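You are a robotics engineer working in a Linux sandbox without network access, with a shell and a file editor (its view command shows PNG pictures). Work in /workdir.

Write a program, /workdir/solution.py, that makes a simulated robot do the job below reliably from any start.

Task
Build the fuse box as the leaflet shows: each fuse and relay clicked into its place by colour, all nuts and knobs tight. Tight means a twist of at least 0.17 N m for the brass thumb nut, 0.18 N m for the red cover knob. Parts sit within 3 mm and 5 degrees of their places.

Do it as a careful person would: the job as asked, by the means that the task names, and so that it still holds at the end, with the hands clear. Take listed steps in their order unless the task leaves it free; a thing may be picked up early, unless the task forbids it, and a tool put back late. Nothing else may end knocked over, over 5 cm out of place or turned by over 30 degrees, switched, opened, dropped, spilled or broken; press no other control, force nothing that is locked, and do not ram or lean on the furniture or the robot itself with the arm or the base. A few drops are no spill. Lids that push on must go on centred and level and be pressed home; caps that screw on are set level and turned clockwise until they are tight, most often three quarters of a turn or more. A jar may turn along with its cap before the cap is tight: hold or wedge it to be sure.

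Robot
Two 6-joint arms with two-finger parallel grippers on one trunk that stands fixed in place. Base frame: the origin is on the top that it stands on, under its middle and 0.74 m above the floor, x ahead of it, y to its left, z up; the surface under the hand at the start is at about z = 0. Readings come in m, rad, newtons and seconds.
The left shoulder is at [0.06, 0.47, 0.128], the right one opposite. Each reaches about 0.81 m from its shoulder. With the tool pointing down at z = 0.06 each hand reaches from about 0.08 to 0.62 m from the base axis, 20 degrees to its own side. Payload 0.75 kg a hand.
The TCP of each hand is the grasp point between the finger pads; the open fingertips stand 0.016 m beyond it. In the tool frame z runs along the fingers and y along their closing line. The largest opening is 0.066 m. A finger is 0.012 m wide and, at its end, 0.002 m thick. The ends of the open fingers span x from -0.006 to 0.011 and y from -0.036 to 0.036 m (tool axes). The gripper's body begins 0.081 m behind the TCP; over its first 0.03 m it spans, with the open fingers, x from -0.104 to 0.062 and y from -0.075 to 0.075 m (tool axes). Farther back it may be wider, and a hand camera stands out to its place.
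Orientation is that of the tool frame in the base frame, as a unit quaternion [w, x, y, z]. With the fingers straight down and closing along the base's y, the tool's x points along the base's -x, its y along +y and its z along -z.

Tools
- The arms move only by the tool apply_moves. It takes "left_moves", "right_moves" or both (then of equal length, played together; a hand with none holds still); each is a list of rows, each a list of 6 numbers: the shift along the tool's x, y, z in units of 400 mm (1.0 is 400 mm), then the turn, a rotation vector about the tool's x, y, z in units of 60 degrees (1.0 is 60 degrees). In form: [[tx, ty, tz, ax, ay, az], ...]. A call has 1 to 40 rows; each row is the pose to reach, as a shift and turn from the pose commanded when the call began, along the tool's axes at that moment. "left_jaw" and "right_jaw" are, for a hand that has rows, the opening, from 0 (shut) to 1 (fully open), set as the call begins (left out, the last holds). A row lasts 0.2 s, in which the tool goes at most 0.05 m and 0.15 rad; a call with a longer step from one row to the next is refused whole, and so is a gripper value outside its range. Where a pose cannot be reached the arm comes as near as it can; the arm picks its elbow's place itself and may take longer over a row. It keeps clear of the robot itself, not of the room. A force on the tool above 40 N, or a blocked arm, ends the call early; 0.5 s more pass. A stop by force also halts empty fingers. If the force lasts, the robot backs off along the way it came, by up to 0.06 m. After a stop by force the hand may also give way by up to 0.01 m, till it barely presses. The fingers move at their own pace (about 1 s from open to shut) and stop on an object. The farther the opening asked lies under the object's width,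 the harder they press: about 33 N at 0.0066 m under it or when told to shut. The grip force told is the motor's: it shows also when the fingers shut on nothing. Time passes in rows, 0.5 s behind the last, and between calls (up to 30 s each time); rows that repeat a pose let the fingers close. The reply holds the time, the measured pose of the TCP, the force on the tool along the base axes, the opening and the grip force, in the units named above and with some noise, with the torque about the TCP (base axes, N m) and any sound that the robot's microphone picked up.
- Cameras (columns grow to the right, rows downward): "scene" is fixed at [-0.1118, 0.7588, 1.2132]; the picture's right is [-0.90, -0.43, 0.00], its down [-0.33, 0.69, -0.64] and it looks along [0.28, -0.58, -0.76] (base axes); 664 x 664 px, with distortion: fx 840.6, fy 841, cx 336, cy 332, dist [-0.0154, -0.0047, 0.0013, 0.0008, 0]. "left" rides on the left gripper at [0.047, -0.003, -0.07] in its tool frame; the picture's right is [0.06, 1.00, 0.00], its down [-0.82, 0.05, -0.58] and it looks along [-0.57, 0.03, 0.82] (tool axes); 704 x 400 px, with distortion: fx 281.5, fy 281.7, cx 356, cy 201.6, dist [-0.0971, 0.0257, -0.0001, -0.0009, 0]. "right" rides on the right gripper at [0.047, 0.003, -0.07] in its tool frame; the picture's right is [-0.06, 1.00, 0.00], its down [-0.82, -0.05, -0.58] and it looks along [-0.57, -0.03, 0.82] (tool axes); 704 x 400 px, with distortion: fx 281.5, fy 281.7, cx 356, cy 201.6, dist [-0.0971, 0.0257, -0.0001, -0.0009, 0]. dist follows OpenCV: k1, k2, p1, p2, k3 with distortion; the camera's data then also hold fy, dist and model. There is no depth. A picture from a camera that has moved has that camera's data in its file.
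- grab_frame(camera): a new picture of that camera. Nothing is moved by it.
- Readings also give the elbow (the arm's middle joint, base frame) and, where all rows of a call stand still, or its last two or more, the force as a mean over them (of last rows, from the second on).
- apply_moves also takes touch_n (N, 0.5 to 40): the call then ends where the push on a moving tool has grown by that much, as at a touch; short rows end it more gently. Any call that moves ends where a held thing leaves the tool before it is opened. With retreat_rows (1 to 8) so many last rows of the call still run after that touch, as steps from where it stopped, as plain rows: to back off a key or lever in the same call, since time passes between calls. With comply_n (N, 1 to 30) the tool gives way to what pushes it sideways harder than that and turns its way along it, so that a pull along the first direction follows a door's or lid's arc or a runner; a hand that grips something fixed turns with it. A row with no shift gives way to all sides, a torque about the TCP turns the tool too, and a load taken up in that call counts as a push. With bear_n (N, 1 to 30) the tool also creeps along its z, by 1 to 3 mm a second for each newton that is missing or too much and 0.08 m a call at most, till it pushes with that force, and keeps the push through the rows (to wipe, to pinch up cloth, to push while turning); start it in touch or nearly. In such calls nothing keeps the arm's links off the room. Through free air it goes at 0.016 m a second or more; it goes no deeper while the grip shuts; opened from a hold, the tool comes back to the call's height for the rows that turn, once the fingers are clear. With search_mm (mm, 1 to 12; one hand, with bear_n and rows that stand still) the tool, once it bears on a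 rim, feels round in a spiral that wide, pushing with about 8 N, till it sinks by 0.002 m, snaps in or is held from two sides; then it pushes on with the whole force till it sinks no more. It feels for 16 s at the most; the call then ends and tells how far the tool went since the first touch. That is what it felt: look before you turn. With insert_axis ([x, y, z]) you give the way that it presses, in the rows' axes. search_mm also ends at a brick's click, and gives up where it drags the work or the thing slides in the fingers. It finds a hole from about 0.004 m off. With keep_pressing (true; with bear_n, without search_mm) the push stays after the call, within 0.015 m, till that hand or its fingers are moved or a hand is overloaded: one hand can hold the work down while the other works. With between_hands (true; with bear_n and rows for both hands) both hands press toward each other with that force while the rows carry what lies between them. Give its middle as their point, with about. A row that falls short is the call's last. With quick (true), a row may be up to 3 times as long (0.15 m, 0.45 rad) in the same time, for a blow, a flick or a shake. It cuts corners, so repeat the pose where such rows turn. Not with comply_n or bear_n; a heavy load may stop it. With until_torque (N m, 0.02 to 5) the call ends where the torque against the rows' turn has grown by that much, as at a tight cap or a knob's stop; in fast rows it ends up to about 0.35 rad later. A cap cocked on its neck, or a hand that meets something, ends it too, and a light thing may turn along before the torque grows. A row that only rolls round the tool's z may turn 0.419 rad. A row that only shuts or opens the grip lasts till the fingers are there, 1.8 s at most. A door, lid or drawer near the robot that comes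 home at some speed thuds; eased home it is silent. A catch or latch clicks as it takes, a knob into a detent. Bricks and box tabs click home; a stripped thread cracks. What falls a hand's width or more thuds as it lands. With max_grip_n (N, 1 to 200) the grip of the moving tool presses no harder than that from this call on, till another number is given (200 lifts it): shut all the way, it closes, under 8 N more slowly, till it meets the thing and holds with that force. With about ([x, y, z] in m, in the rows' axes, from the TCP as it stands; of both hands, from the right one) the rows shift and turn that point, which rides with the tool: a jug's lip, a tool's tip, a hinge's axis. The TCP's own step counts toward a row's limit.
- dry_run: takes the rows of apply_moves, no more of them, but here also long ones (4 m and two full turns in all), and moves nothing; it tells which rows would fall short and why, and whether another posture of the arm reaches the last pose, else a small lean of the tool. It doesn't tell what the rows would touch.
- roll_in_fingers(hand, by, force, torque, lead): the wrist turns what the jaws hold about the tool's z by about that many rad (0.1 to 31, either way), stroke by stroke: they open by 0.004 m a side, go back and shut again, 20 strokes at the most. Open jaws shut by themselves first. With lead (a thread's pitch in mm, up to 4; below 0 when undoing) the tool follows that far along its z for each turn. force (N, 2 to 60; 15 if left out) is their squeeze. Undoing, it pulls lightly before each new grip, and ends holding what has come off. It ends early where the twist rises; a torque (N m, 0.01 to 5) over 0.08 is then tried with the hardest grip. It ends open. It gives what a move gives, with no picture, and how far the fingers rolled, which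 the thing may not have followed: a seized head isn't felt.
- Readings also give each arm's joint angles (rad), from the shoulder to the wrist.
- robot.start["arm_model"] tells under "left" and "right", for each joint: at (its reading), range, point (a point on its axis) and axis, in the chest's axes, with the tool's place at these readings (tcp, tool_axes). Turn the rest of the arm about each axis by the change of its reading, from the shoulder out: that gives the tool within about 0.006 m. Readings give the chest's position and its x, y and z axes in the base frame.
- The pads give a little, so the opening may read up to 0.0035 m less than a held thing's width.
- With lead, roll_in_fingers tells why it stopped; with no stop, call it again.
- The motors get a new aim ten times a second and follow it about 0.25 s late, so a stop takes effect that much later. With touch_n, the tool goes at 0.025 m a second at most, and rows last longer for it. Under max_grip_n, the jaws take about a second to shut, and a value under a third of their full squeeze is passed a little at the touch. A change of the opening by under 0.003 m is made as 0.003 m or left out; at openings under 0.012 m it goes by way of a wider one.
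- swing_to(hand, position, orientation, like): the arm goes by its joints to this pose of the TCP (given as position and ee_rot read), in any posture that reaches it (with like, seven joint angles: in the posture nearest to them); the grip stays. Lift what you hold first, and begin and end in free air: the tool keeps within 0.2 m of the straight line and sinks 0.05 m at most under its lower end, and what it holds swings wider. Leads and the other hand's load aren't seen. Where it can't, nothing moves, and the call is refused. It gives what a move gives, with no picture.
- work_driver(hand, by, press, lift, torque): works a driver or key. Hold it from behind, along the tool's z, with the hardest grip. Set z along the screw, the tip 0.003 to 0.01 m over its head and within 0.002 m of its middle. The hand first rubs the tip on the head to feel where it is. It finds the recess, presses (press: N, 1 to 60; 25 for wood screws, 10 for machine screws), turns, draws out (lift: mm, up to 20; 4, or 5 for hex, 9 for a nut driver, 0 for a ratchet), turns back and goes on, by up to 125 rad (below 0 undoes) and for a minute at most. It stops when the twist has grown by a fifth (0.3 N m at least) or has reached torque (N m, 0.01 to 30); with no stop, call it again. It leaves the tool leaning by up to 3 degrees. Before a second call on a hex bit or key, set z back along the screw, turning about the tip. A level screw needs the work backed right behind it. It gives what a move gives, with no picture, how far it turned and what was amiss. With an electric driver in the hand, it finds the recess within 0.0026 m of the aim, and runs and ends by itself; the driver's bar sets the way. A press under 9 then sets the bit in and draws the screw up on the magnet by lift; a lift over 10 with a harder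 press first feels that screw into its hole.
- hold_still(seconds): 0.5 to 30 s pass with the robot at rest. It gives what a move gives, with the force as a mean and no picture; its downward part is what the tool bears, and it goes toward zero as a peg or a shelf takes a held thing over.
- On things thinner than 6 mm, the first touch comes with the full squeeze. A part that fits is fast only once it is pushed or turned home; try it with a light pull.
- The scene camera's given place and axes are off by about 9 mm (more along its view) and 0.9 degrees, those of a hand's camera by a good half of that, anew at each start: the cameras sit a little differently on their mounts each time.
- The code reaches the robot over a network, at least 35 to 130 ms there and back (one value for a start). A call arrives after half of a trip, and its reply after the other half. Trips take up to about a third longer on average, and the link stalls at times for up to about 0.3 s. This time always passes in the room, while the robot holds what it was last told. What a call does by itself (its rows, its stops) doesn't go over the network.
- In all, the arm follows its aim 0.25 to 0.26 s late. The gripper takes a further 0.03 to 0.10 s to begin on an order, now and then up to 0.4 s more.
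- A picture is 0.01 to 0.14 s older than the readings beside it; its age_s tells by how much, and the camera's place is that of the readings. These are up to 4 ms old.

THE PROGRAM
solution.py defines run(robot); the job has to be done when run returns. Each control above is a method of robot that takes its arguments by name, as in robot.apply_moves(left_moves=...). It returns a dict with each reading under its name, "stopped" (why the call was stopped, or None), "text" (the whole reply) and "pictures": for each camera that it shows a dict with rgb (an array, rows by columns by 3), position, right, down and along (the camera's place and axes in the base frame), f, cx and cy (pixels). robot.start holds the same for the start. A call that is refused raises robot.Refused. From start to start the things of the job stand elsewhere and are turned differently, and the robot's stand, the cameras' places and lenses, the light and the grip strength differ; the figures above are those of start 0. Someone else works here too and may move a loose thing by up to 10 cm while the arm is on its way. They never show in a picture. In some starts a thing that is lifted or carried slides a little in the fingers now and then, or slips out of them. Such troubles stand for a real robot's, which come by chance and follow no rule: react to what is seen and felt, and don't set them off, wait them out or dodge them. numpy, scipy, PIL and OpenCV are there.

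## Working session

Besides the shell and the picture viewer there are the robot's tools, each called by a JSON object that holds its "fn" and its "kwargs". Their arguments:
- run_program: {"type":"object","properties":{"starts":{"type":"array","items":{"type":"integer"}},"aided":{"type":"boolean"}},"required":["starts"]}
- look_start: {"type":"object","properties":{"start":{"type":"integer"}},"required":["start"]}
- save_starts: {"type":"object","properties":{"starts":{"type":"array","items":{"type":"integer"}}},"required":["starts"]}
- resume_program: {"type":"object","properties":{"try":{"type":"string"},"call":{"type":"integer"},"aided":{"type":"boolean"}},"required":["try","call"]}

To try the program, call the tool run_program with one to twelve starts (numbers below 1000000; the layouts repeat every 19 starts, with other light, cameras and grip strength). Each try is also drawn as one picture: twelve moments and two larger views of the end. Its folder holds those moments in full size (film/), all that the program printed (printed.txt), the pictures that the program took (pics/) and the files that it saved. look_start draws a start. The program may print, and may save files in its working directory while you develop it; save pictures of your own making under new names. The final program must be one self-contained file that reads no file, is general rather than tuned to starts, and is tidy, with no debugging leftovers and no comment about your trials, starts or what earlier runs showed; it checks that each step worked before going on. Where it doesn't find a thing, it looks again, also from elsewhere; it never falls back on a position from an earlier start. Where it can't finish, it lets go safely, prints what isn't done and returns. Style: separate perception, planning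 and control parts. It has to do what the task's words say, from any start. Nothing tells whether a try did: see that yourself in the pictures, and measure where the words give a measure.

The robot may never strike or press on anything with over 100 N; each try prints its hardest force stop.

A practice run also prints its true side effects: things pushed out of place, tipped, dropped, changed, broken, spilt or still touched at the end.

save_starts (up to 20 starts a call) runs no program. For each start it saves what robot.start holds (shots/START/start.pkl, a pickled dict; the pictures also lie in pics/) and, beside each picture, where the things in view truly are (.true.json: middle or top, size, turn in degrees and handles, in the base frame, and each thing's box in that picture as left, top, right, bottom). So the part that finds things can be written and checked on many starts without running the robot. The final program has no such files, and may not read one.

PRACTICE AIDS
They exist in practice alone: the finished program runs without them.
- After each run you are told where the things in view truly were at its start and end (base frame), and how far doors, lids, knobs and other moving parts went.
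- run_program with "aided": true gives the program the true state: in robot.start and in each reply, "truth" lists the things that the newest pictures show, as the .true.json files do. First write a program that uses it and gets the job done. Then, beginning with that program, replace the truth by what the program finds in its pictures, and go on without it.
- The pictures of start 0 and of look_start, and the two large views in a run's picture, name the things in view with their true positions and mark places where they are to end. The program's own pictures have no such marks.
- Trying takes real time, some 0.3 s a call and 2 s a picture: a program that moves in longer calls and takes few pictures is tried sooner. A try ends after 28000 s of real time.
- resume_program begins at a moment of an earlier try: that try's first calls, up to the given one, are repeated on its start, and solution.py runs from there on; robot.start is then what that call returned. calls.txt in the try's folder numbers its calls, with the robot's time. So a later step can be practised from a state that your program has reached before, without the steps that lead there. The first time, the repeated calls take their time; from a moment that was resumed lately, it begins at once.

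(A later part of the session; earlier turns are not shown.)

```bash
cd /workdir; cat src/d_models.py; cat dev/lg.sh dev/ed.py dev/v.py dev/cp.sh
```

```text
# ======================================================================================
# Perception: the things of the job
# ======================================================================================

WHITE_LINE = line_of(brightness, 2.5, 12)
RED_LINE = line_of(redness, 4, 10)


def finger_edges(opening):
    edges = []
    for side, (ends, shares, outward) in product((-1, 1), (
            (FINGER_BACK, np.linspace(0.3, 0.95, 14), X),
            (FINGER_END, np.linspace(0.25, 0.75, 5), -Y),
            (FINGER_FRONT, np.linspace(0.05, 0.9, 20), -Y))):
        start, end = (ends + Y * opening / 2) * [1, side, 1]
        rows = np.ones((len(shares), 1))
        edges.append(Edge(start + shares[:, None] * (end - start), rows * unit(end - start),
                          rows * outward * [1, side, 1], dark_inside, 0.4))
    return [joined(edges)]


def hide_fingers(view):
    knuckle = 0.75 * FINGER_BACK[0] + 0.25 * FINGER_BACK[1]
    outline = np.array([knuckle, FINGER_BACK[1], *FINGER_END, FINGER_FRONT[1],
                        FINGER_FRONT[1] + [-0.01, 0, -0.025], FINGER_FRONT[1] + [0, 0.1, -0.025],
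                        knuckle + 0.08 * Y])
    view.clear[:] = 1
    for side in (-1, 1):
        view.hide(view.hand, (outline + Y * view.opening / 2) * [1, side, 1])


def find_mount(views, told):
    """The camera's pose on the tool, from where the fingers show; None if they do not."""
    spread = spread_of(5, 5, 0.3, 0.3)

    def fits_from(mount):
        fits = []
        for view in views:
            view.pose, view.clear[:] = np.eye(4), 1
            edges = [edge.moved(inverse(mount)) for edge in finger_edges(view.opening)]
            fits.append(fit_model([view], lambda eye: edges, np.eye(4), spread))
        return [fit for fit in fits if abs(untwist(fit.pose)[3:]).max() < 1.3 * DEG]

    best = max(fits_from(told), key=lambda fit: fit.matched, default=Fit(np.eye(4)))
    rough = told @ frame(-origin(best.pose))
    spread[:3] = 1.2 * MM
    good = [fit for fit in fits_from(rough) if fit.share > 0.75]
    if len(good) < 3:
        return None
    prior = np.diag(spread ** -2)
    weights = [np.linalg.inv(fit.covariance) for fit in good]
    change = np.linalg.solve(sum(weights) - (len(good) - 1) * prior,
                             sum(w @ untwist(fit.pose) for w, fit in zip(weights, good)))
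    return rough @ inverse(twist(change))


def slab_edges(size, eye, spacing, noise):
    """The rim of a slab's top, and the foot of each wall that faces the eye."""
    rim = polygon(rectangle(0, 0, size[2], *size[:2]), spacing, any_step, noise)
    facing = ((eye - rim.points) * np.cross(rim.along, Z)).sum(1) > 0
    walls = joined([rim.only(facing), rim.only(facing).moved(shift(z=-size[2]))])
    walls.noise = 1.7 * noise
    return [rim.only(~facing), walls]


def socket_marks(grown=0.0):
    return [rectangle(*place, BOX_TOP, *(size + grown))
            for places, size in ((FUSE_SOCKETS, FUSE_MARK), (RELAY_SOCKETS, RELAY_MARK))
            for place in places]


BOX_MARKS = joined([polygon(mark, 5 * MM, WHITE_LINE, 0.5) for mark in socket_marks()])
BOX_RIM = polygon(rectangle(0, 0, BOX_TOP, *BOX_SIZE[:2]), 10 * MM, any_step, 1.5)


def box_model(eye):
    return [BOX_MARKS, BOX_RIM]


def propose_box(view, middle, span, yaws, scales):
    lines = cv2.morphologyEx(brightness(view.rgb), cv2.MORPH_TOPHAT, np.ones((7, 7)))
    patches = [(mark, weight) for weight in (1, -1) for mark in socket_marks(weight * 1.5 * MM)]
    poses = propose(view, np.minimum(lines, 60), patches, np.r_[middle[:2], BOX_TOP], span, yaws, scales)
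    return [pose @ shift(z=-BOX_TOP) for pose in poses]


def outline_strength(kind):
    if kind.hue is None or kind is RELAYS["blue"]:
        return any_step
    return colour_inside(tinted(*kind.hue))


def block_edges(kind, eye):
    outline = polygon(hull_from(eye, bevelled_box(kind.size, 0, kind.bevel)), 2.2 * MM, outline_strength(kind))
    if eye[2] < kind.height + 20 * MM:
        return [outline]
    top = rectangle(0, 0, kind.height, *(kind.size[:2] - 2 * kind.bevel))
    return [outline.only(outline.points[:, 2] < kind.height - 2.2 * MM), polygon(top, 2.5 * MM, any_step, 1.3)]


def strap_edges(kind, eye):
    body, strap = solids_of(kind, shift())
    outline = polygon(hull_from(eye, bevelled_box(kind.size, 0, kind.bevel)), 2.5 * MM, outline_strength(kind), 1.5)
    rim = polygon(hull_from(eye, bevelled_box(STRAP_SIZE, STRAP_FOOT, 0)), 1.5 * MM, any_step, 1.3)
    thinned = (abs(rim.along[:, 1]) > 0.5) | (np.arange(len(rim.points)) % 3 == 0)
    holes = [circle(np.r_[y, 0, STRAP_FOOT + 1.3 * MM], kind.bore / 2, any_step, count=10) for _, y in STUDS]
    metal = joined([rim.only(thinned), *holes])
    return [outline.unhidden([strap], eye), metal.only(abs(metal.points[:, 0]) > 16 * MM).unhidden([body], eye)]


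def nut_edges(kind, eye):
    radius, strength = kind.size[0] / 2 - 0.15 * MM, outline_strength(kind)
    top, foot = circle(kind.height * Z, radius, strength), circle(HUB * Z, radius, strength, 1.5)
    near = top.outward @ eye > radius
    near_top = circle(kind.height * Z, radius, any_step, 1.5).only(top.outward @ eye > 2.5 * radius)
    bore = circle(kind.height * Z, kind.bore / 2, any_step, 0.7, 16)
    return [top.only(~near), foot.only(near), near_top, bore]


def washer_edges(kind, eye):
    return [circle(kind.height * Z, kind.size[0] / 2, any_step, count=32),
            circle(kind.height * Z, kind.bore / 2, any_step, count=16)]


def cover_edges(kind, eye):
    gasket = rectangle(0, 0, GASKET_SIZE[2], *GASKET_SIZE[:2])
    handle = hull_from(eye, bevelled_box(HANDLE_SIZE, LID_SIZE[2]))
    return [polygon(gasket, 6 * MM, RED_LINE), polygon(handle, 3 * MM, any_step)]


def model_of(kind):
    return partial({"block": block_edges, "strap": strap_edges, "nut": nut_edges,
                    "washer": washer_edges, "cover": cover_edges}[kind.shape], kind)


def fit_held(view, kind, hold):
    """A part between the fingers: about where it was, or else slid and tipped."""
    spread = np.r_[mm(0.8, 0.4, 0.8), np.array([0.5, 1.5, 0.5]) * DEG]
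    if not kind.span:
        view = copy(view)
        view.clear = np.ones_like(view.clear)

    def best_of(*ranges):
        guesses = [view.hand @ frame(FINGERTIP + mm(x, 0, -rise)) @ turn(Y, tip * DEG)
                   @ frame(-FINGERTIP) @ hold for x, rise, tip in product(*ranges)]
        return best_fit([view], model_of(kind), guesses, spread)

    flat = kind is WASHER
    near = best_of((0, -2, 2), [0] if flat else (-1.3, 1.3), [0])
    near = refine([view], model_of(kind), near.pose, view.hand @ hold, spread * [2.5, 1, 0.5 if flat else 2, 1, 1, 1])
    if near.share > 0.68:
        return near
    slid = best_of(range(-6, 7, 3), range(-6, 13, 3), range(-18, 19, 6))
    note('   slid?', P6(inverse(view.hand @ hold) @ slid.pose), round(slid.matched), round(slid.share, 2), round(near.share, 2))  #DEV
    return slid if slid.share > near.share + 0.17 else near


def pin_edges(eye):
    """The studs and posts: their sides and the rims of their bevelled tips."""
    edges = [flanks(eye, post, PILLAR_SIZE[0] / 2, 40 * MM, PILLAR_SIZE[2], any_step, 0.7) for post in POSTS]
    for places, size in ((STUDS, STUD_SIZE), (POSTS, POST_SIZE)):
        for place in places:
            edges += [flanks(eye, place, size[0] / 2, size[2] - 13 * MM, size[2], any_step, 0.7),
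                      circle(np.r_[place, size[2]], size[0] / 2 - 0.75 * MM, any_step, count=10)]
    return joined(edges)


def assembly_model(mounted, held):
    """The box with the parts on it, less what they and a held one hide; all as (kind, pose)."""
    screens = [solids_of(kind, pose)[kind is COVER:] for kind, pose in mounted + held]
    is_open = all(kind is not COVER for kind, _ in mounted)

    def model(eye):
        own = [BOX_MARKS, pin_edges(eye), BOX_RIM][:2 + is_open]
        edges = [edge.unhidden(sum(screens, []), eye) for edge in own]
        for index, (kind, pose) in enumerate(mounted):
            if not kind.round:
                others = sum(screens[:index] + screens[index + 1:], [Solid(shift(), BOX_SIZE)])
                edges += [replace(edge, noise=2.5).moved(pose).unhidden(others, eye)
                          for edge in model_of(kind)(carry(inverse(pose), eye))[:1 if kind.span else 2]]
        return edges
    return model


def rack_model(eye):
    slots = [(slot, FUSES["red"]) for slot in FUSE_SLOTS] + [(slot, RELAYS["blue"]) for slot in RELAY_SLOTS]
    blocks = [polygon(hull_from(eye, slot + bevelled_box(kind.size)), 6 * MM, any_step)
              for slot, kind in slots]
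    return [*slab_edges(RACK_SIZE, eye, 5 * MM, 1), joined(blocks)]


def tray_model(eye):
    pins = [circle(np.r_[peg[:2], PEG_SIZE[2]], 2.4 * MM, any_step, 2, 12) for peg in PEGS]
    return [*slab_edges(TRAY_SIZE, eye, 5 * MM, 1), joined(pins)]


def propose_plate(view, size, middle, span, yaws, scales):
    patches = [(rectangle(0, 0, 0, *(size[:2] + margin)), weight)
               for margin, weight in ((14 * MM, -1), (0, 2), (-14 * MM, -1))]
    paleness = -np.minimum(abs(chroma(view.rgb)), 0.3).astype(np.float32)
    poses = propose(view, paleness, patches, np.r_[middle[:2], size[2]], span, yaws, scales, 2.5 * MM)
    return [pose @ shift(z=-size[2]) for pose in poses]


def propose_cover(view, middle, span, yaws, scales):
    lines = cv2.morphologyEx(redness(view.rgb), cv2.MORPH_TOPHAT, np.ones((9, 9)))
    patches = [(rectangle(0, 0, 0, *(GASKET_SIZE[:2] + 4 * MM * weight)), weight) for weight in (1, -1)]
    return propose(view, np.minimum(lines, 25), patches, middle, span, yaws, scales, 2.5 * MM)


def sort_by_colour(views, poses, kinds):
    """Which of the kinds of block stands at each of the poses."""
    top = np.array(list(product((-0.25, 0.25), (-0.4, -0.25, 0.25, 0.4), [1]))) * kinds[0].size
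    colours = np.array([np.median(np.vstack([view.colours(pose, top) for view in views]), 0)
                        for pose in poses])
    lightness = brightness(colours) / brightness(colours).max()

    def mismatch(kind):
        if kind.hue is None:
            return abs(chroma(colours)) + abs(lightness - (1 if kind is RELAYS["white"] else 0.8))
        return abs(chroma(colours) - 0.5 * np.exp(1j * kind.hue[0] * DEG))

    costs = np.nan_to_num([mismatch(kind) for kind in kinds]).T ** 2
    return [kinds[index] for index in linear_sum_assignment(costs)[1]]


def coloured_spots(view, kind):
    """Pixels in the middle of the larger patches of a kind's colour."""
    likeness = tinted(*kind.hue)(view.rgb) * view.clear
    mask = cv2.morphologyEx((likeness > 0.5).astype(np.uint8), cv2.MORPH_OPEN, np.ones((5, 5)))
    _, _, stats, middles = cv2.connectedComponentsWithStats(mask)
    areas = stats[1:, cv2.CC_STAT_AREA]
    return [middles[1 + index] for index in np.argsort(-areas)[:8] if areas[index] > 100]


def propose_washers(view, middle, span):
    shade = np.log(brightness(view.rgb) + 20)
    steepness = np.hypot(cv2.Sobel(shade, -1, 1, 0), cv2.Sobel(shade, -1, 0, 1))
    patches = [(spokes(24) * (diameter / 2 + weight * 0.7 * MM), weight)
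               for diameter in (WASHER.size[0], WASHER.bore) for weight in (1, -1)]
    poses = propose(view, np.minimum(steepness, 0.25), patches, middle + WASHER.height * Z, span,
                    [0.0], cell=0.7 * MM, count=8)
    return [pose @ shift(z=-WASHER.height) for pose in poses]


def washers_at_pegs(tray):
    """Poses of a washer that lies on a peg's shoulder or leans against it."""
    leaning = shift(*mm(12, 0, -3.7)) @ turn(Y, 34 * DEG)
    return [tray @ frame(peg) @ stance for peg in PEGS
            for stance in [shift()] + [turn(Z, angle * DEG) @ leaning for angle in range(0, 360, 20)]]


#!/bin/sh
# lg.sh run from to [exclude]
sed -n "/$2/,/${3:-END}/p" /workdir/runs/*$1/log.txt | grep -vE "CHECKPOINT|settled${4:+|$4}" | sed -E 's/  +/ /g; s/\[ /[/g; s/ \]/]/g; s/\|[0-9]+s\]/]/; s/; the commanded pose is now the measured one//; s/apply_moves//; s/\{\}//; s/stopped in row//; s/the torque grew by the amount asked/TQ/' | cut -c1-150
def sub(path, old, new, count=1):
    import glob
    path = glob.glob('/workdir/src/' + path + '*')[0] if '/' not in path else '/workdir/' + path
    s = open(path).read(); assert old in s, (path, old); open(path, 'w').write(s.replace(old, new, count))

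def swap(prefix, start, end, new):
    import glob
    path = glob.glob('/workdir/src/' + prefix + '*')[0]
    s = open(path).read(); a = s.index(start); b = s.index(end, a + 1) if end else len(s)
    open(path, 'w').write(s[:a] + new + s[b:])
from lib import *
# v.py run cols scale crop idx...
r,cols,sc,cr=sys.argv[1],int(sys.argv[2]),float(sys.argv[3]),int(sys.argv[4]); ims=[]
for v in views_of(r,[int(i) for i in sys.argv[5:]]):
    im=v.raw[::-1,::-1,::-1][:,cr:704-cr].copy(); im=cv2.resize(im,None,fx=sc,fy=sc,interpolation=cv2.INTER_CUBIC if sc>1 else cv2.INTER_AREA)
    cv2.putText(im,f'p{v.index}',(4,14),0,0.5,(0,255,255),1); ims.append(im)
sheet(ims,cols)
#!/bin/sh
# cp.sh run call script : build a script that resumes from a checkpoint (CP, CP_CALL)
cd /workdir; echo "CP='$(base64 -w0 runs/$1/cp_$2.pkl)'; CP_CALL=$2" > tmp/cp.py; dev/build.sh tmp/cp.py $3
```

```bash
cd /workdir; cp -r src tmp/src_ctx6a; grep -n "def enters" -A22 tmp/src_ctx4a/i_job.py; for r in runs/015_*; do echo $r $(grep -c SETBACK $r/log.txt) $(grep -E "STOPPED|CRASH" $r/log.txt | cut -c1-100); done; dev/lg.sh 015_start49 "STEP part 6" "STEP part 8"
```

```text
126:    def enters(self, step, offset):
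127-        """Lowers the part a little; tells whether it sank rather than stood on a rim."""
128-        arm, point = self.way.arm, origin(self.hands.hold)
129-        if step.kind is COVER:
130-            point = carry(self.hands.hold, LID_SIZE[2] * Z)
131-        if step.kind.shape == "block":
132-            arm.dip(self.over_seat(step.entry, offset), point, 5 * MM, within=0.5 * MM)
133-            return self.height() < step.entry - 1.5 * MM
134-        arm.dip(self.over_seat(step.entry, offset), point, 5.5 * MM, within=0.35 * MM)
135-        if step.kind.shape == "nut":
136-            self.height()  #DEV
137-            arm.move(self.over_seat(min(self.height(), step.entry - 3 * MM), offset), push=4)
138-            self.height()  #DEV
139-            arm.roll(min(1.0, stroke_range(arm)[1]), 1.0, until_torque=SNUG)
140-        return self.height() < step.entry - 2.5 * MM
141-
142-    def press(self, aim):
143-        """Pushes down harder and harder till something clicks."""
144-        arm, clicks = self.way.arm, self.way.arm.clicks
145-        for force in PRESSES:
146-            with suppress(Setback):
147-                arm.move(aim(), push=force)
148-            note('    press', force, arm.reply[arm.side + '_contact_force'], carry(inverse(self.bench.box), carry(arm.pose, FINGERTIP)) * 1000)  #DEV
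runs/015_start40 5 [594|p72|1116s] STOPPED gave up on part 6 (grey relay)
runs/015_start41 4 [567|p68|1058s] STOPPED gave up on part 6 (grey relay)
runs/015_start46 4 [542|p68|1017s] STOPPED gave up on part 6 (grey relay)
runs/015_start47 4 [222|p67|509s] STOPPED gave up on part 4 (brass nut)
runs/015_start48 4 [584|p68|1067s] STOPPED gave up on part 6 (grey relay)
runs/015_start49 2
runs/015_start50 4 [567|p69|1056s] STOPPED gave up on part 6 (grey relay)
runs/015_start51 8 [1189|p119|2032s] STOPPED gave up on part 18 (cover)
runs/015_start52 4 [543|p70|993s] STOPPED gave up on part 6 (grey relay)
runs/015_start53 4 [196|p70|461s] STOPPED gave up on part 2 (washer)
runs/015_start54 4 [582|p69|1064s] STOPPED gave up on part 6 (grey relay)
runs/015_start55 4 [557|p71|1026s] STOPPED gave up on part 7 (blue relay)
[351|p66] STEP part 6 (grey relay) right 0.0 180.0
[353|p67] locate grey relay [287.9 -486. 16.1 -0. 0.1 -92.] [-0.27 0.08 0.09] 51 0.78
[358|p67] grasp grey relay tips [-0.04 0.39 0.23] w 0.027 33.5
[361|p68] hold [0.2 -0.1 0.7 -0.3 -1. 0.2] 64 0.98
[361|p68] box [175. -141.1 -0.8 -0. -0.2 -105.5] [0.9 -0.9 -0.5] 93 0.93
[364|p68] dipped [-0.5 0.3 10.1 -0.3 0.3 -0.1] [-0.1, -0.7, 0.1]
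[366|p68] miss [-0.7 0.5 8.6 -0.2 0.5 -0.1] [-0.3, -4.3, -0.4]
[376|p68] dipped [0.3 0.7 9.9 -0. 0.2 -0.1] [-0.5, -0.8, 0.3]
[380|p69] hold [-0. -0. -0.8 -0.1 0.8 0.1] 62 0.95
[380|p69] box [174.6 -140.6 -0.7 0. -0.1 -105.5] [-0.3 -0.5 -0.1] 82 0.94
[380|p69] in [0.6 0.3 6.6 0. 1.8 0.] [0.7, 1.6, 7.0]
[381|p69] press 23 [0.7, 2.8, 17.8] [-0.45 -0.06 2.69]
[382|p69] <  None {'heard': 'snap'}
[382|p69] press 29 [1.6, 4.4, 26.6] [-0.6 -0.3 -0.03]
[385|p69] STEP part 7 (blue relay) right 0.0 180.0
[387|p70] locate blue relay [290.6 -369.9 16.1 0. 0.1 -91.5] [0.28 0.22 0.08] 51 0.78
[392|p70] grasp blue relay tips [0.25 0.12 0.3] w 0.027 32.9
[395|p71] hold [-0.5 -0. 1. -0.2 -0.4 0.] 62 0.95
[395|p71] box [175. -141. -0.5 -0. -0.1 -105.3] [0.3 0.5 0.2] 115 0.79
[397|p71] dipped [0.1 0.5 9.8 0. 0.4 0.] [0.0, -1.6, -1.7]
[400|p72] hold [0. 0. 0.1 -0.1 -0.2 -0.] 63 0.97
[400|p72] box [174.7 -140.8 -0.4 0. -0.1 -105.4] [-0.1 -0.4 -0.2] 115 0.8
[400|p72] in [0.1 0.3 7.1 0. 0.7 0.2] [-0.7, -1.4, -1.7]
[401|p72] press 23 [0.0, 1.6, 20.1] [-0.43 0.26 4.37]
[402|p72] <  None {'heard': 'snap'}
[402|p72] press 29 [1.2, 3.8, 24.8] [-0.46 0.24 -0.03]
[405|p72] STEP part 8 (blue relay) right 0.0 180.0
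```

```bash
cd /workdir; dev/lg.sh 015_start49 "STEP part 18" "STEP part 20"
```

```text
[629|p102] STEP part 18 (cover) right -20.0 180.0
[631|p103] locate cover [157.2 150.1 -5.1 -0.1 -0.3 -83.] [0.64 -0.34 -5.08] 138 1.0
[641|p103] grasp cover tips [0.56 1.02 -1.3] w 0.0133 32.7
[644|p104] hold [0.6 0.1 -1.4 0.2 0.2 0.2] 63 0.95
[644|p104] box [174.7 -141.5 -0.2 -0. -0. -105.2] [0.9 0.5 0.2] 284 0.78
[652|p104] dipped [-1.1 0.7 15.2 -0. 1.3 -0.1] [-1.0, -0.7, -2.5]
[655|p105] hold [0.6 -0.3 0.6 -0.4 -1.1 -0.1] 59 0.93
[655|p105] box [174.5 -141.1 -0.1 -0. -0.1 -105.1] [-0.4 -0.2 0.1] 219 0.74
[655|p105] in [-1.2 1.3 9.2 -0. 1.1 -0.3] [1.5, 3.4, -2.9]
[656|p105] down [0.7 -0.1 1.5 0.1 -0. -0.1] [0.5, 3.6, -0.8]
[659|p106] box [174.9 -141.4 -0.2 0. -0.1 -105.] [0.2 0.4 0.1] 293 0.71
[659|p106] seated? cover [0.2 -0.1 0.2 -0.2 0.3 -0.4] 87 [0.95, 0.24, 0.4, 0.3, 0.61]
[659|p106] STEP part 19 (red knob) left 0.0 0.0
[662|p107] locate red knob [361.6 213.9 6.7 -0. -0. 0.] [0. -0.48 0.67] 50 1.0
[669|p107] grasp red knob tips [-0.13 1.76 -1.03] w 0.0243 32.8
[672|p108] hold [0.5 -0.1 0.6 0.1 -0.2 0.] 47 0.92
[672|p108] box [174.7 -141.1 -0.2 -0. 0. -105.4] [-0.3 -0.3 -0.4] 278 0.74
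[682|p108] dipped [-1.2 -0.3 11.1 0.1 0.3 0.1] [-1.7, 4.1, -1.5]
[684|p109] hold [-0. -0. 0.3 0. -0.1 0.] 47 0.92
[684|p109] box [175.1 -141. -0. -0. 0. -105.4] [-0.1 0.4 -0.] 205 0.74
[684|p109] sunk True [-0.9 -0.7 9.8 0. 0.3 0.1]
[686|p109] in [-0.6 -0.6 6.1 -1.2 -0.6 -56.5] [1.1, 0.6, 4.1]
[690|p110] box [174.8 -141.1 0. 0. 0. -105.2] [0.2 -0.3 0.2] 118 0.58
[690|p110] nut [0.3 -0.3 -0. 0. -0. 0.] 0.96
[698|p110] stroke 5.79 z 70.2 tips [-0.13 -0.3 5.83] [0.05, 0.28, 0.02] 0.0239
[701|p111] box [174.4 -140.8 -0. 0. -0. -105.1] [-0.2 -0.5 0.1] 128 0.58
[701|p111] nut [0.3 -0.3 -0. 0. -0. -0.] 0.93
[709|p111] stroke 5.79 z 69.2 tips [0.16 -0.72 4.91] [0.05, 0.28, 0.06] 0.0239
[712|p112] box [173.8 -140.4 0. 0. -0. -104.8] [-0.2 -0.6 0.3] 136 0.6
[712|p112] nut [0.3 -0.3 0. 0. -0. 0.] 0.96
[714|p112] stroke 5.79 z 68.3 tips [-0.78 -0.79 5.25] [-0.03, 0.26, 0.06] 0.0243
[717|p113] box [173.9 -139.9 -0. 0. -0. -104.8] [-0.5 -0.1 -0.] 132 0.55
[717|p113] nut [0.3 -0.3 0. 0. 0. -0.] 0.97
[725|p113] stroke 5.79 z 67.4 tips [-0.89 -3.5 4.81] [0.04, 0.33, 0.05] 0.0243
[728|p114] box [172.6 -139.2 0.1 0. 0. -104.3] [-0.4 -1.4 0.6] 136 0.61
[728|p114] nut [0.4 -0.4 0. 0. -0. -0.] 0.99
[731|p114] stroke 5.79 z 66.5 tips [-0.37 -1.62 5.83] [-0.2, 0.24, 0.05] 0.0239
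[734|p115] box [172.1 -138.4 -0. 0. -0. -104.] [-0.6 -0.7 0.3] 140 0.61
[734|p115] nut [0.5 -0.5 0.1 -0. 0. -0.] 0.94
[738|p115] stroke 5.79 z 65.6 tips [0.3 -0.46 5.8] [0.01, 0.15, 0.07] 0.0239
[741|p116] box [172.2 -138.6 -0.1 0. -0. -103.6] [0.1 0.1 0.4] 125 0.55
[741|p116] nut [0.2 -0.3 0. 0. -0. 0.] 0.88
[744|p116] <   14 (left hand): TQ 
[745|p116] stroke 2.12 z 65.2 tips [-0.51 -3.01 5.14] [0.18, -0.1, -0.11] 0.0239
[746|p116] <   4 (left hand): TQ 
[747|p116] tighten 0.067 True
[752|p117] locate red knob [399.1 257.5 7. 0. -0. -0.] [-0.18 -0.34 0.72] 50 1.0
[756|p117] grasp red knob tips [-1.14 0.19 -1.05] w 0.0243 32.6
[761|p117] STEP part 20 (red knob) right 0.0 180.0
```

```bash
cd /workdir; for r in 40 46 52; do dev/lg.sh 015_start$r "STEP part 6" "SETBACK" | head -22; done; grep -h "  in \| miss" runs/013_*/log.txt | awk '{print $2,$3,$4,$5,$6}' | sed 's/\[ */[/' | head -0; sed -n '/part 6/,/part 18/p' runs/013_*/log.txt | grep -E " in | miss " | sed -E 's/  +/ /g' | cut -c1-80 | head -40
```

```text
[357|p67] STEP part 6 (grey relay) right 0.0 180.0
[359|p68] locate grey relay [291. -428.3 16. -0. 0.1 -90.5] [1.3 -1.78 0.04] 51 0.78
[364|p68] grasp grey relay tips [0.1 -0.28 -0.6] w 0.027 30.8
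[367|p69] hold [-0.6 -0. 1.2 -0.3 -0.4 0.2] 63 0.97
[367|p69] box [143.1 -132.3 0.1 0.1 0. -79.8] [-1. -0.9 -0.4] 116 0.95
[375|p69] dipped [0.3 0.2 9.6 0.4 0.1 -0.1] [-0.1, -1.3, -0.9]
[376|p69] miss [-0.2 0. 9.8 0.5 0.2 -0.1] [-0.1, -1.3, 1.0]
[380|p69] dipped [0.8 -0.2 10. 0.6 -0.1 0.2] [-0.4, 2.6, 1.9]
[382|p69] miss [0.4 -0.3 9.3 0.6 0. 0.2] [-0.6, -1.3, 1.0]
[391|p69] dipped [-0.5 0.5 9.7 0.4 -0.8 0.2] [-0.3, -0.6, -5.5]
[392|p69] miss [-1. 0.5 10.3 0.5 -0.7 0.2] [-0.9, -0.9, -2.8]
[401|p69] dipped [0.2 0.6 10.3 0.3 -1.9 0.3] [-0.8, -2.0, -2.8]
[402|p69] miss [-0.1 0.5 10.5 0.4 -1.7 0.3] [-0.9, -1.9, -0.4]
[409|p69] dipped [0.8 0.7 11. -0.1 -0.2 0.2] [0.5, -0.8, -3.8]
[410|p69] miss [0.8 0.8 10.9 -0.1 -0.2 0.4] [-1.5, -1.3, -0.4]
[415|p69] dipped [-0.6 -0.5 11.1 -0.1 -0.2 0.] [-0.5, 0.2, -2.3]
[416|p69] miss [-0.6 -0.6 11.1 -0.1 -0.2 0.] [-0.9, -0.8, 0.2]
[425|p69] dipped [1.3 -0.5 10.6 -0. -0.5 0.2] [-0.9, -1.3, 4.2]
[426|p69] miss [1.2 -0.5 10.7 -0. -0.5 0.2] [-0.3, -3.5, 0.8]
[426|p69] SETBACK part 6 (grey relay) it does not go in
[334|p63] STEP part 6 (grey relay) right 0.0 180.0
[336|p64] locate grey relay [295. -477.7 16.1 0. 0. -89.6] [0.54 1.42 0.08] 51 0.78
[341|p64] grasp grey relay tips [0.15 0.64 -0.74] w 0.027 26.9
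[344|p65] hold [-0.1 -0.1 0.3 -0.2 -0.6 0.1] 63 0.97
[344|p65] box [290. -145.5 -0.5 -0.2 -0.1 -78.8] [-0.1 -0.4 -0.5] 108 0.96
[349|p65] dipped [-0.2 0.1 9.1 0.3 0.5 -0.1] [-0.7, -1.1, -1.5]
[350|p65] miss [-0.6 0.3 9.2 0.3 0.6 0.] [-0.7, -1.4, 0.5]
[359|p65] dipped [0.7 0.2 9.3 0.3 0.2 0.] [-1.7, -2.1, -1.9]
[360|p65] miss [0.2 0.3 10. 0.4 0.3 0.1] [0.6, 0.5, 1.5]
[369|p65] dipped [0.2 -0.4 10.7 -0.1 0.5 -0.1] [2.2, 2.7, -0.2]
[370|p65] miss [-0. -0.4 10.6 -0.1 0.6 -0.] [0.2, -0.2, 0.2]
[375|p65] dipped [0.9 0.1 10.4 0.5 -0. -0.2] [-1.9, -2.5, -2.8]
[376|p65] miss [0.9 0.1 10.7 0.5 -0.1 -0.] [-0.7, -1.5, 0.6]
[379|p65] dipped [-0.5 0.1 11.2 0.5 0.3 0.1] [-1.4, -2.5, -0.8]
[380|p65] miss [-0.4 -0. 11.1 0.5 0.3 0.2] [-0.9, -2.0, 1.1]
[384|p65] dipped [-0.7 0.4 10.6 0.4 0.7 0.1] [-1.0, -1.4, -1.5]
[385|p65] miss [-0.8 0.4 10.8 0.4 0.7 0.2] [-0.4, 0.6, 1.3]
[394|p65] dipped [0.6 -0.1 10.9 0.5 0.2 0.2] [1.5, 1.6, 1.7]
[395|p65] miss [0.5 -0.1 11. 0.5 0.2 0.2] [-0.7, -0.6, -1.8]
[395|p65] SETBACK part 6 (grey relay) it does not go in
[337|p64] STEP part 6 (grey relay) right 0.0 180.0
[339|p65] locate grey relay [298.3 -476.4 16.1 0. 0. -90.6] [1.45 5.87 0.13] 51 0.78
[343|p65] grasp grey relay tips [-0.68 -1.05 -0.11] w 0.0268 32.7
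[346|p66] hold [-0.4 -0. 1.2 -0.3 -0.3 0.2] 62 0.95
[346|p66] box [203.9 -145.2 0. 0.1 -0. -79.] [-1.7 -0.8 -0.5] 114 0.96
[348|p67] hold [-0.2 -0.1 0.3 -0.3 -0.1 0.2] 58 0.9
[348|p67] box [203.8 -145.4 -0. 0.1 -0. -79.1] [0.1 -0.1 -0.] 108 0.96
[351|p67] dipped [-0.2 -0. 9.3 0.2 0.6 -0.] [0.8, 1.1, 2.2]
[353|p67] miss [-0.5 0. 8.5 0.4 1. 0.1] [-0.9, -2.3, -0.5]
[363|p67] dipped [-0.8 -1. 8.9 1.4 -0.2 -0.1] [-0.9, -0.5, -3.1]
[364|p67] miss [-1.2 -1.1 9.7 1.5 0.1 -0.1] [-0.7, -0.5, 1.1]
[374|p67] dipped [0.4 0.3 9.9 1.3 -0.6 0.3] [-0.5, -0.8, -1.3]
[375|p67] miss [0.2 0.2 10.3 1.3 -0.6 0.3] [0.2, -0.2, 1.6]
[385|p67] dipped [1.1 -0.8 11.2 -0. -0.1 0.1] [1.7, 2.8, -0.8]
[386|p67] miss [1.1 -0.8 11.1 -0. -0.1 0.1] [-0.3, 0.1, 0.9]
[389|p67] dipped [0.6 -0.9 12.2 -0.1 0.2 0.2] [-1.4, -3.8, -4.4]
[390|p67] miss [0.6 -0.7 11.3 0. 0.3 0.2] [1.0, 2.3, -0.1]
[394|p67] dipped [1.3 0. 11.2 0.2 -0. -0.] [-0.3, -3.5, -3.0]
[395|p67] miss [1.4 -0. 11. 0.3 0.2 0.] [1.3, 2.3, 4.8]
[404|p67] dipped [0.5 0.7 11.9 0.2 0.6 0.1] [-1.7, -3.5, -3.6]
[406|p67] miss [0.4 0.6 10.5 0.6 1.2 0.3] [2.1, 2.8, 3.8]
[406|p67] SETBACK part 6 (grey relay) it does not go in
[457|p38|782s] < apply_moves stopped in row 8 (right hand): the force on the too
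[631|p44|1054s] < apply_moves stopped in row 3 (right hand): the force on the to
[631|p44|1054s] SETBACK part 17 (green fuse) stopped in row 3 (right hand): the 
```

```bash
cd /workdir; ls runs | grep 013; sed -n '/part 6/,/part 8/p' runs/013_start19/log.txt | grep -v settled | sed -E 's/  +/ /g' | cut -c1-120 | head -24; for r in runs/013_*; do sed -n '/STEP part 6/,/part 18/p' $r/log.txt | grep -E "height" | sed -E 's/\[ +/[/g; s/  +/ /g' | awk '{printf "%s ", $5}'; echo; done
```

```text
013_start19
013_start20
013_start21
013_start22
013_start23
013_start24
013_start25
013_start27
013_start31
013_start32
013_start33
013_start34
```

```bash
cd /workdir; grep -n "relay" runs/013_start19/log.txt | head -5; sed -n '/locate grey relay/,$p' runs/013_start19/log.txt | grep -v settled | sed -E 's/  +/ /g' | cut -c1-120 | head -20
```

```text
11:[26|p12|57s] ['yellow fuse', 'red fuse', 'orange fuse', 'yellow fuse', 'green fuse', 'red fuse', 'orange fuse', 'green fuse', 'blue relay', 'white relay', 'grey relay', 'blue relay']
```

```bash
cd /workdir; for r in runs/013_*; do echo $r $(grep -c "locate grey relay" $r/log.txt); done; r=$(grep -l "locate grey relay" runs/013_*/log.txt | head -1); sed -n '/locate grey relay/,$p' $r | grep -v settled | sed -E 's/  +/ /g' | cut -c1-120 | head -20
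```

```text
runs/013_start19 0
runs/013_start20 1
runs/013_start21 0
runs/013_start22 0
runs/013_start23 0
runs/013_start24 1
runs/013_start25 1
runs/013_start27 0
runs/013_start31 0
runs/013_start32 1
runs/013_start33 0
runs/013_start34 1
[28|p13|59s] locate grey relay [ 296.6 -480.8 16. 0. 0. -90.6] [ 0.05 0.55 -0. ] 50 0.75
[33|p13|68s] grasp grey relay tips [0.07 0.35 0.31] w 0.0269 31.0
[36|p14|75s] hold [ 0.2 -0.1 -0.1 -0.1 -0.8 0.1] 40 0.85
[36|p14|75s] box [ 215.7 -113.3 -0.5 -0.1 -0.1 -93.5] [ 0.2 -0.7 0. ] 100 0.93
[38|p14|78s] at [0.5 0.1 9.5 0.2 0.5 0.1] [-0.3, -1.3, -0.9]
[43|p14|85s] at [-0.2 -0.1 8.3 0.4 1.3 -0. ] [-1.9, -5.0, -1.4]
[43|p14|85s] at [-0.2 -0.1 8.3 0.4 1.3 -0. ] [-1.9, -5.0, -1.4]
[44|p14|88s] press 23 [2.3, 3.1, 20.3] [-72.49 25.57 41.49]
[44|p14|88s] at [-0.4 -0.1 3.6 -0.1 0.3 0. ] [2.3, 3.1, 20.3]
[45|p14|90s] < apply_moves None {'heard': 'snap'}
[45|p14|90s] press 29 [0.8, 1.1, 26.0] [-72.56 25.68 37.38]
[48|p14|96s] CHECKPOINT 48 part 7 (blue relay)
[48|p14|96s] STEP part 7 (blue relay) right 0.0 180.0
[50|p15|100s] locate blue relay [ 297.4 -364.5 16.1 -0. 0. -90. ] [0.15 0.86 0.06] 56 0.84
[55|p15|108s] grasp blue relay tips [-0.77 -0.29 0.71] w 0.0269 31.0
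[58|p16|114s] hold [ 0. -0.1 -0.3 -0.1 -0.6 0.1] 39 0.83
[58|p16|114s] box [ 216. -113.5 -0.4 -0.1 -0. -93.4] [0.2 0.3 0. ] 134 0.91
[64|p16|123s] at [0.3 0.6 9.6 0.1 0.7 0. ] [0.4, -1.1, 2.0]
[70|p16|132s] at [ 0.2 -0.5 9. 0.2 0.7 -0.1] [-3.5, -4.8, -1.8]
[70|p16|132s] at [ 0.2 -0.5 9. 0.2 0.7 -0.1] [-3.5, -4.8, -1.8]
```

```bash
cd /workdir; cat dev/lib.py | head -60; cat dev/nu.py; cat dev/mock.py
```

```text
import glob,pickle,json,sys,time
for _f in sorted(glob.glob('/workdir/src/*.py')): exec(compile(open(_f).read(),_f,'exec'))
np.set_printoptions(precision=2,suppress=True,linewidth=170)
def qpose(l,h):
    q=l[h+'_ee_rot']; return frame(l[h+'_position'],Rotation.from_quat([q[1],q[2],q[3],q[0]]).as_matrix())
def start_of(s): return pickle.load(open(f'/workdir/shots/{s}/start.pkl','rb'))
def truth(s): return json.load(open(f'/workdir/shots/{s%19}/pics/000_scene.true.json'))['things']
def P6(p): return np.r_[origin(p)*1000,np.degrees(untwist(inverse(levelled(p))@p)[3:5]),np.degrees(yaw_of(p))]
def draw(view,items,scale=2,crop=None):
    im=(255*(view.rgb[:,:,::-1]/255)**0.7*(0.6+0.4*view.clear[...,None])).astype(np.uint8)
    im=cv2.resize(im,None,fx=scale,fy=scale,interpolation=cv2.INTER_CUBIC); allp=[]
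    for k,(model,pose) in enumerate(items):
        for e in model(origin(inverse(pose)@view.pose)):
            for p in view.project(pose,e.points):
                p=(p+0.5)*scale-0.5; allp.append(p); cv2.circle(im,(int(p[0]*4),int(p[1]*4)),4,[(0,255,0),(255,0,255),(0,255,255)][k%3],-1,cv2.LINE_AA,2)
    if crop:
        c=np.mean(allp,0); im=cv2.getRectSubPix(im,crop,(float(np.clip(c[0],0,im.shape[1])),float(np.clip(c[1],0,im.shape[0]))))
    return im[::-1,::-1].copy()
def sheet(ims,cols,name='/workdir/tmp/a.png'):
    ims=list(ims)
    while len(ims)%cols: ims.append(np.zeros_like(ims[0]))
    cv2.imwrite(name,np.vstack([np.hstack(ims[k:k+cols]) for k in range(0,len(ims),cols)]))
def records(f):
    out=[]
    with open(f,'rb') as h:
        while True:
            try: out.append(pickle.load(h))
            except EOFError: return out
def rundir(r):
    return r if '/' in r else sorted(glob.glob(f'/workdir/runs/*{r}'))[-1]
def load_view(r,rec):
    f=sorted(g for g in glob.glob(rundir(r)+'/pics/*.png') if '/000_' not in g and 'scene' not in g)
    f=sorted(f,key=lambda g:int(g.split('/')[-1].split('_')[0]))[rec['index']-1+(1 if rec.get('resumed') else 0)]
    p=json.load(open(f[:-4]+'.json')); p['rgb']=cv2.imread(f)[:,:,::-1]
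    v=View(p); v.raw=p['rgb']; v.__dict__.update(rec); hide_fingers(v); return v
def views_of(r,idx=None):
    R=records(rundir(r)+'/views.pkl')
    n=len([g for g in glob.glob(rundir(r)+'/pics/*.png') if '/000_' not in g and 'scene' not in g])
    for x in R: x['resumed']=n>len(R)
    return [load_view(r,R[i-1]) for i in (idx if idx is not None else range(1,len(R)+1))]
def cal_views(r,idx):
    Ld,Rd,Lm,Rm,B=pickle.load(open(rundir(r)+'/cal.pkl','rb')); vs=views_of(r,idx)
    for v in vs:
        ch=Chain.__new__(Chain); ch.__dict__=Ld if v.side=='left' else Rd
        v.hand=ch.truly(v.joints)[0]; v.pose=v.hand@(Lm if v.side=='left' else Rm); hide_fingers(v)
    return vs,B
def ortho(v,pose,w,h,cell,grid=0.01):
    xs=np.arange(-w/2,w/2,cell); ys=np.arange(h/2,-h/2,-cell)
    P=np.stack(np.meshgrid(xs,ys,[0.]),-1)[:,:,0]
    im=cv2.remap(np.ascontiguousarray(v.raw[:,:,::-1]),v.project(pose,P).astype(np.float32),None,cv2.INTER_CUBIC)
    im=(255*(im/255.)**0.75).astype(np.uint8)
    for gx in np.arange(-50,50)*grid:
        for gy in np.arange(-50,50)*grid:
            cv2.circle(im,(int(round((gx+w/2)/cell)),int(round((h/2-gy)/cell))),3 if abs(gx)+abs(gy)<1e-9 else 1,(0,255,0),-1)
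    return im
def scatter(sets,title='',size=(340,280),lim=None):
    im=np.full((size[1],size[0],3),255,np.uint8); A=np.vstack([np.c_[x,y] for x,y in sets]); lo,hi=(A.min(0),A.max(0)) if lim is None else map(np.array,lim)
    f=lambda x,y:(int(15+(x-lo[0])/(hi[0]-lo[0]+1e-9)*(size[0]-30)),int(size[1]-15-(y-lo[1])/(hi[1]-lo[1]+1e-9)*(size[1]-45)))
    cv2.line(im,f(lo[0],0),f(hi[0],0),(180,)*3); cv2.line(im,f(0,lo[1]),f(0,hi[1]),(180,)*3); cv2.rectangle(im,f(*lo),f(*hi),(0,0,0))
    for k,(x,y) in enumerate(sets):
from lib import *
ims=[]
for r in sorted(glob.glob(f'../runs/{sys.argv[1]}_*')):
    N=records(r+'/nudges.pkl')
    for side in('right','left'):
        M=[n for n in N if n['side']==side and not n['off']]
        if len(M)<25: continue
        out=[]
        for j in(0,1,4):
            a=np.array([(n['change'][j],(n['got']-n['before'])[j]) for n in M if n['change'][j]])*1000
            out.append(' '.join(f'{np.median((a[:,1]-a[:,0])[s*a[:,0]>0]):5.1f}+-{1.48*np.median(abs((a[:,1]-a[:,0])[s*a[:,0]>0]-np.median((a[:,1]-a[:,0])[s*a[:,0]>0]))):3.1f}' for s in(1,-1)))
        print(r[-7:],side,len(M),' | '.join(out))
        if side=='right' and r[-2:] in('34','23','24'):
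            for j in(0,1,4):
                a=np.array([(n['change'][j],(n['got']-n['before'])[j]) for n in M])*1000; L={0:6,1:25,4:25}[j]
                ims.append(scatter([(a[:,0],a[:,1]),(np.linspace(-L,L,15),np.linspace(-L,L,15))],f'{r[-2:]} j{j+1}',lim=((-L,-L),(L,L))))
sheet(ims,3)
# kinematic dry run of the job logic: perfect vision, no physics
exec(open('/workdir/dev/lib.py').read())
import traceback
note=keep=moved=nudged=checkpoint=lambda *a:None
class Mock:
    class Refused(Exception): pass
    def __init__(s,n):
        s.start=start_of(n); s.t=0; s.calls=0; s.pics=0; s.kind=None; s.turned=0; s.warn=set()
        s.a={h:Arm(s,h) for h in('left','right')}; s.cmd={h:a.reading for h,a in s.a.items()}; s.q={h:a.joints for h,a in s.a.items()}; s.w={h:.066 for h in s.a}
    def reply(s,h,**k):
        c=s.a[h].chain; q=s.q[h]+c.lag(s.q[h])[0]; P=c.forward(q)[0]; x,y,z,w=Rotation.from_matrix(P[:3,:3]).as_quat(); a=np.zeros(7); a[c.used]=q; s.calls+=1
        return {h+'_position':origin(P),h+'_ee_rot':[w,x,y,z],h+'_joint angles':a,h+'_width':s.w[h],h+'_contact_force':0,h+'_moment':0,h+'_grip_force':0,'stopped':None,**k}
    def swing_to(s,hand,position,orientation,like):
        w,x,y,z=orientation; s.cmd[hand]=frame(position,Rotation.from_quat([x,y,z,w]).as_matrix()); c=s.a[hand].chain; s.q[hand]=c.solve(s.cmd[hand],np.array(like)[c.used]); s.t+=1; return s.reply(hand)
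    def grab_frame(s,camera): s.pics+=1; return s.start
    def apply_moves(s,**k):
        h='left' if 'left_moves' in k else 'right'; c=s.a[h].chain; last=P0=s.cmd[h]; assert len(k[h+'_moves'])<=40
        F=s.F; w=s.w[h]
        if h+'_jaw' in k: s.w[h]=k[h+'_jaw']*.066 or s.kind.size[1]-.001
        for i,r in enumerate(k[h+'_moves']):
            P=P0@twist(np.array(r)*ROW_UNITS); assert steps_for(last,P,.05,.419 if not np.any(r[:5]) else .15)<=1; last=P; s.q[h]=c.solve(P,s.q[h])
            if (s.q[h]<c.limits[:,0]).any() or (s.q[h]>c.limits[:,1]).any(): s.warn.add(f'limit {h} {np.argmax((s.q[h]<c.limits[:,0])|(s.q[h]>c.limits[:,1]))+1} {s.step}')
            if s.kind and i%2==0:
                o=w+np.clip(s.w[h]-w,-.013*i,.013*i); pts=gripper_points(o); pts=pts[pts[:,2]<.012]
                d=clearance(carry(c.forward(s.q[h]+c.lag(s.q[h])[0])[0],pts),F.bench.solids(s.part))
                if d<-.001 and not s.pushing:
                    W=carry(c.forward(s.q[h]+c.lag(s.q[h])[0])[0],pts); so=min(F.bench.solids(s.part),key=lambda o:o.distance(W).min()); j=so.distance(W).argmin()
                    s.warn.add(f'hit {h} {s.step} {[f.name for f in traceback.extract_stack()[3:-3]]} {(so.size*1000).round()} z{pts[j,2]*1000:.0f} {d*1000:.0f}')
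        s.t+=.2*len(k[h+'_moves'])+.6; x={}; s.cmd[h]=last
        if 'until_torque' in k:
            s.turned+=r[5]*ROW_UNITS[5]
            if s.turned>4: x['stopped']='torque'
        r=s.reply(h,heard='snap' if s.pushing else None,**x)
        if x: s.cmd[h]=reading_of(r,h)
        return r
fit_model=lambda views,model,guess,spread:(model(np.array([.1,.1,.2])),Fit(guess,200,1.,np.eye(6)*1e-8))[1]
refine=lambda views,model,pose,guess,spread:Fit(guess,200,1.,np.eye(6)*1e-8)
find_mount=lambda views,told:told
calibrate=lambda S:{s.thing:TRUE[s.thing] for s in S}; calibrate.last=np.zeros(2)
find_landmark=lambda view,name,scales=1:Fit(TRUE[name],200,1.,np.eye(6)*1e-8)
sort_by_colour=lambda v,p,k:list(k)
Lookout.discover=lambda s,views,kind,middle,astray=None:TRUE[kind]
_mv=Arm.move
def mv(s,*g,**k): s.robot.pushing=k.get('push',0)>10; _mv(s,*g,**k); s.robot.pushing=False if not k.get('push') else s.robot.pushing
Arm.move=mv
_tr=Arm.track
def tr(s,goals,speed):
    try: return _tr(s,goals,speed)
    except Setback:
        print([f.name for f in traceback.extract_stack()[1:]],s.side,s.joints,P6(s.pose),[(P6(g),round(s.chain.ease(g),2)) for g in goals]); raise
Arm.track=tr; ATTEMPTS=1
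_sc=Fitter.screw
def sc(s,step,part): part.seat=s.way.seat@shift(z=.002); return _sc(s,step,part)
Fitter.screw=sc
for n in map(int,sys.argv[1:]):
    T={t['name']:t for t in truth(n)}; L=lambda t,z=0:level(*t['centre'][:2],z,np.radians(t['yaw']))
    off=round((np.mean([t['centre'][1] for t in truth(n) if 'blade' in t['name']])+.45)/.05)*.05; tray=level(.38,.16+off,0,-np.pi/2)
    TRUE={'box':L(T['fuse box body'])@shift(y=-.034),'cover':L(T['clear cover']),'rack':level(.26,-.45+off,0,-np.pi/2),'tray':tray,MAIN_FUSE:[L(T['main fuse'],.006)@turn(Z,np.pi/2)],
          WASHER:[tray@frame(p) for p in PEGS],NUT:[tray@shift(-.015,0,.006),tray@shift(-.065,.022,.006)],KNOB:[tray@shift(-.075,-.025,.006),tray@shift(-.107,.02,.006)]}
    r=Mock(n); r.step='survey'; F=r.F=Fitter(r); t0=time.time(); ways=[]
    try:
        F.hands.begin(); F.lookout.survey_right(); F.lookout.survey_left(); ts=[round(r.t)]
        for st in STEPS:
            r.kind=st.kind; r.turned=0; r.step=str(st); r.part=F.bench.loose(st.kind)[0]; F.complete(st); ts.append(round(r.t)); ways.append(F.way.arm.side[0]+(str(round(-F.way.lean/DEG)) if F.way.lean else ''))
        F.leave()
    except Exception: traceback.print_exc()
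    print(n,' '.join(ways),'t',ts[0],np.diff(ts)[[0,1,3,5,10,-3,-2,-1]] if len(ts)>20 else ts,round(r.t),'calls',r.calls,'pics',r.pics,'cpu',round(time.time()-t0),sorted(r.warn),flush=True)
```

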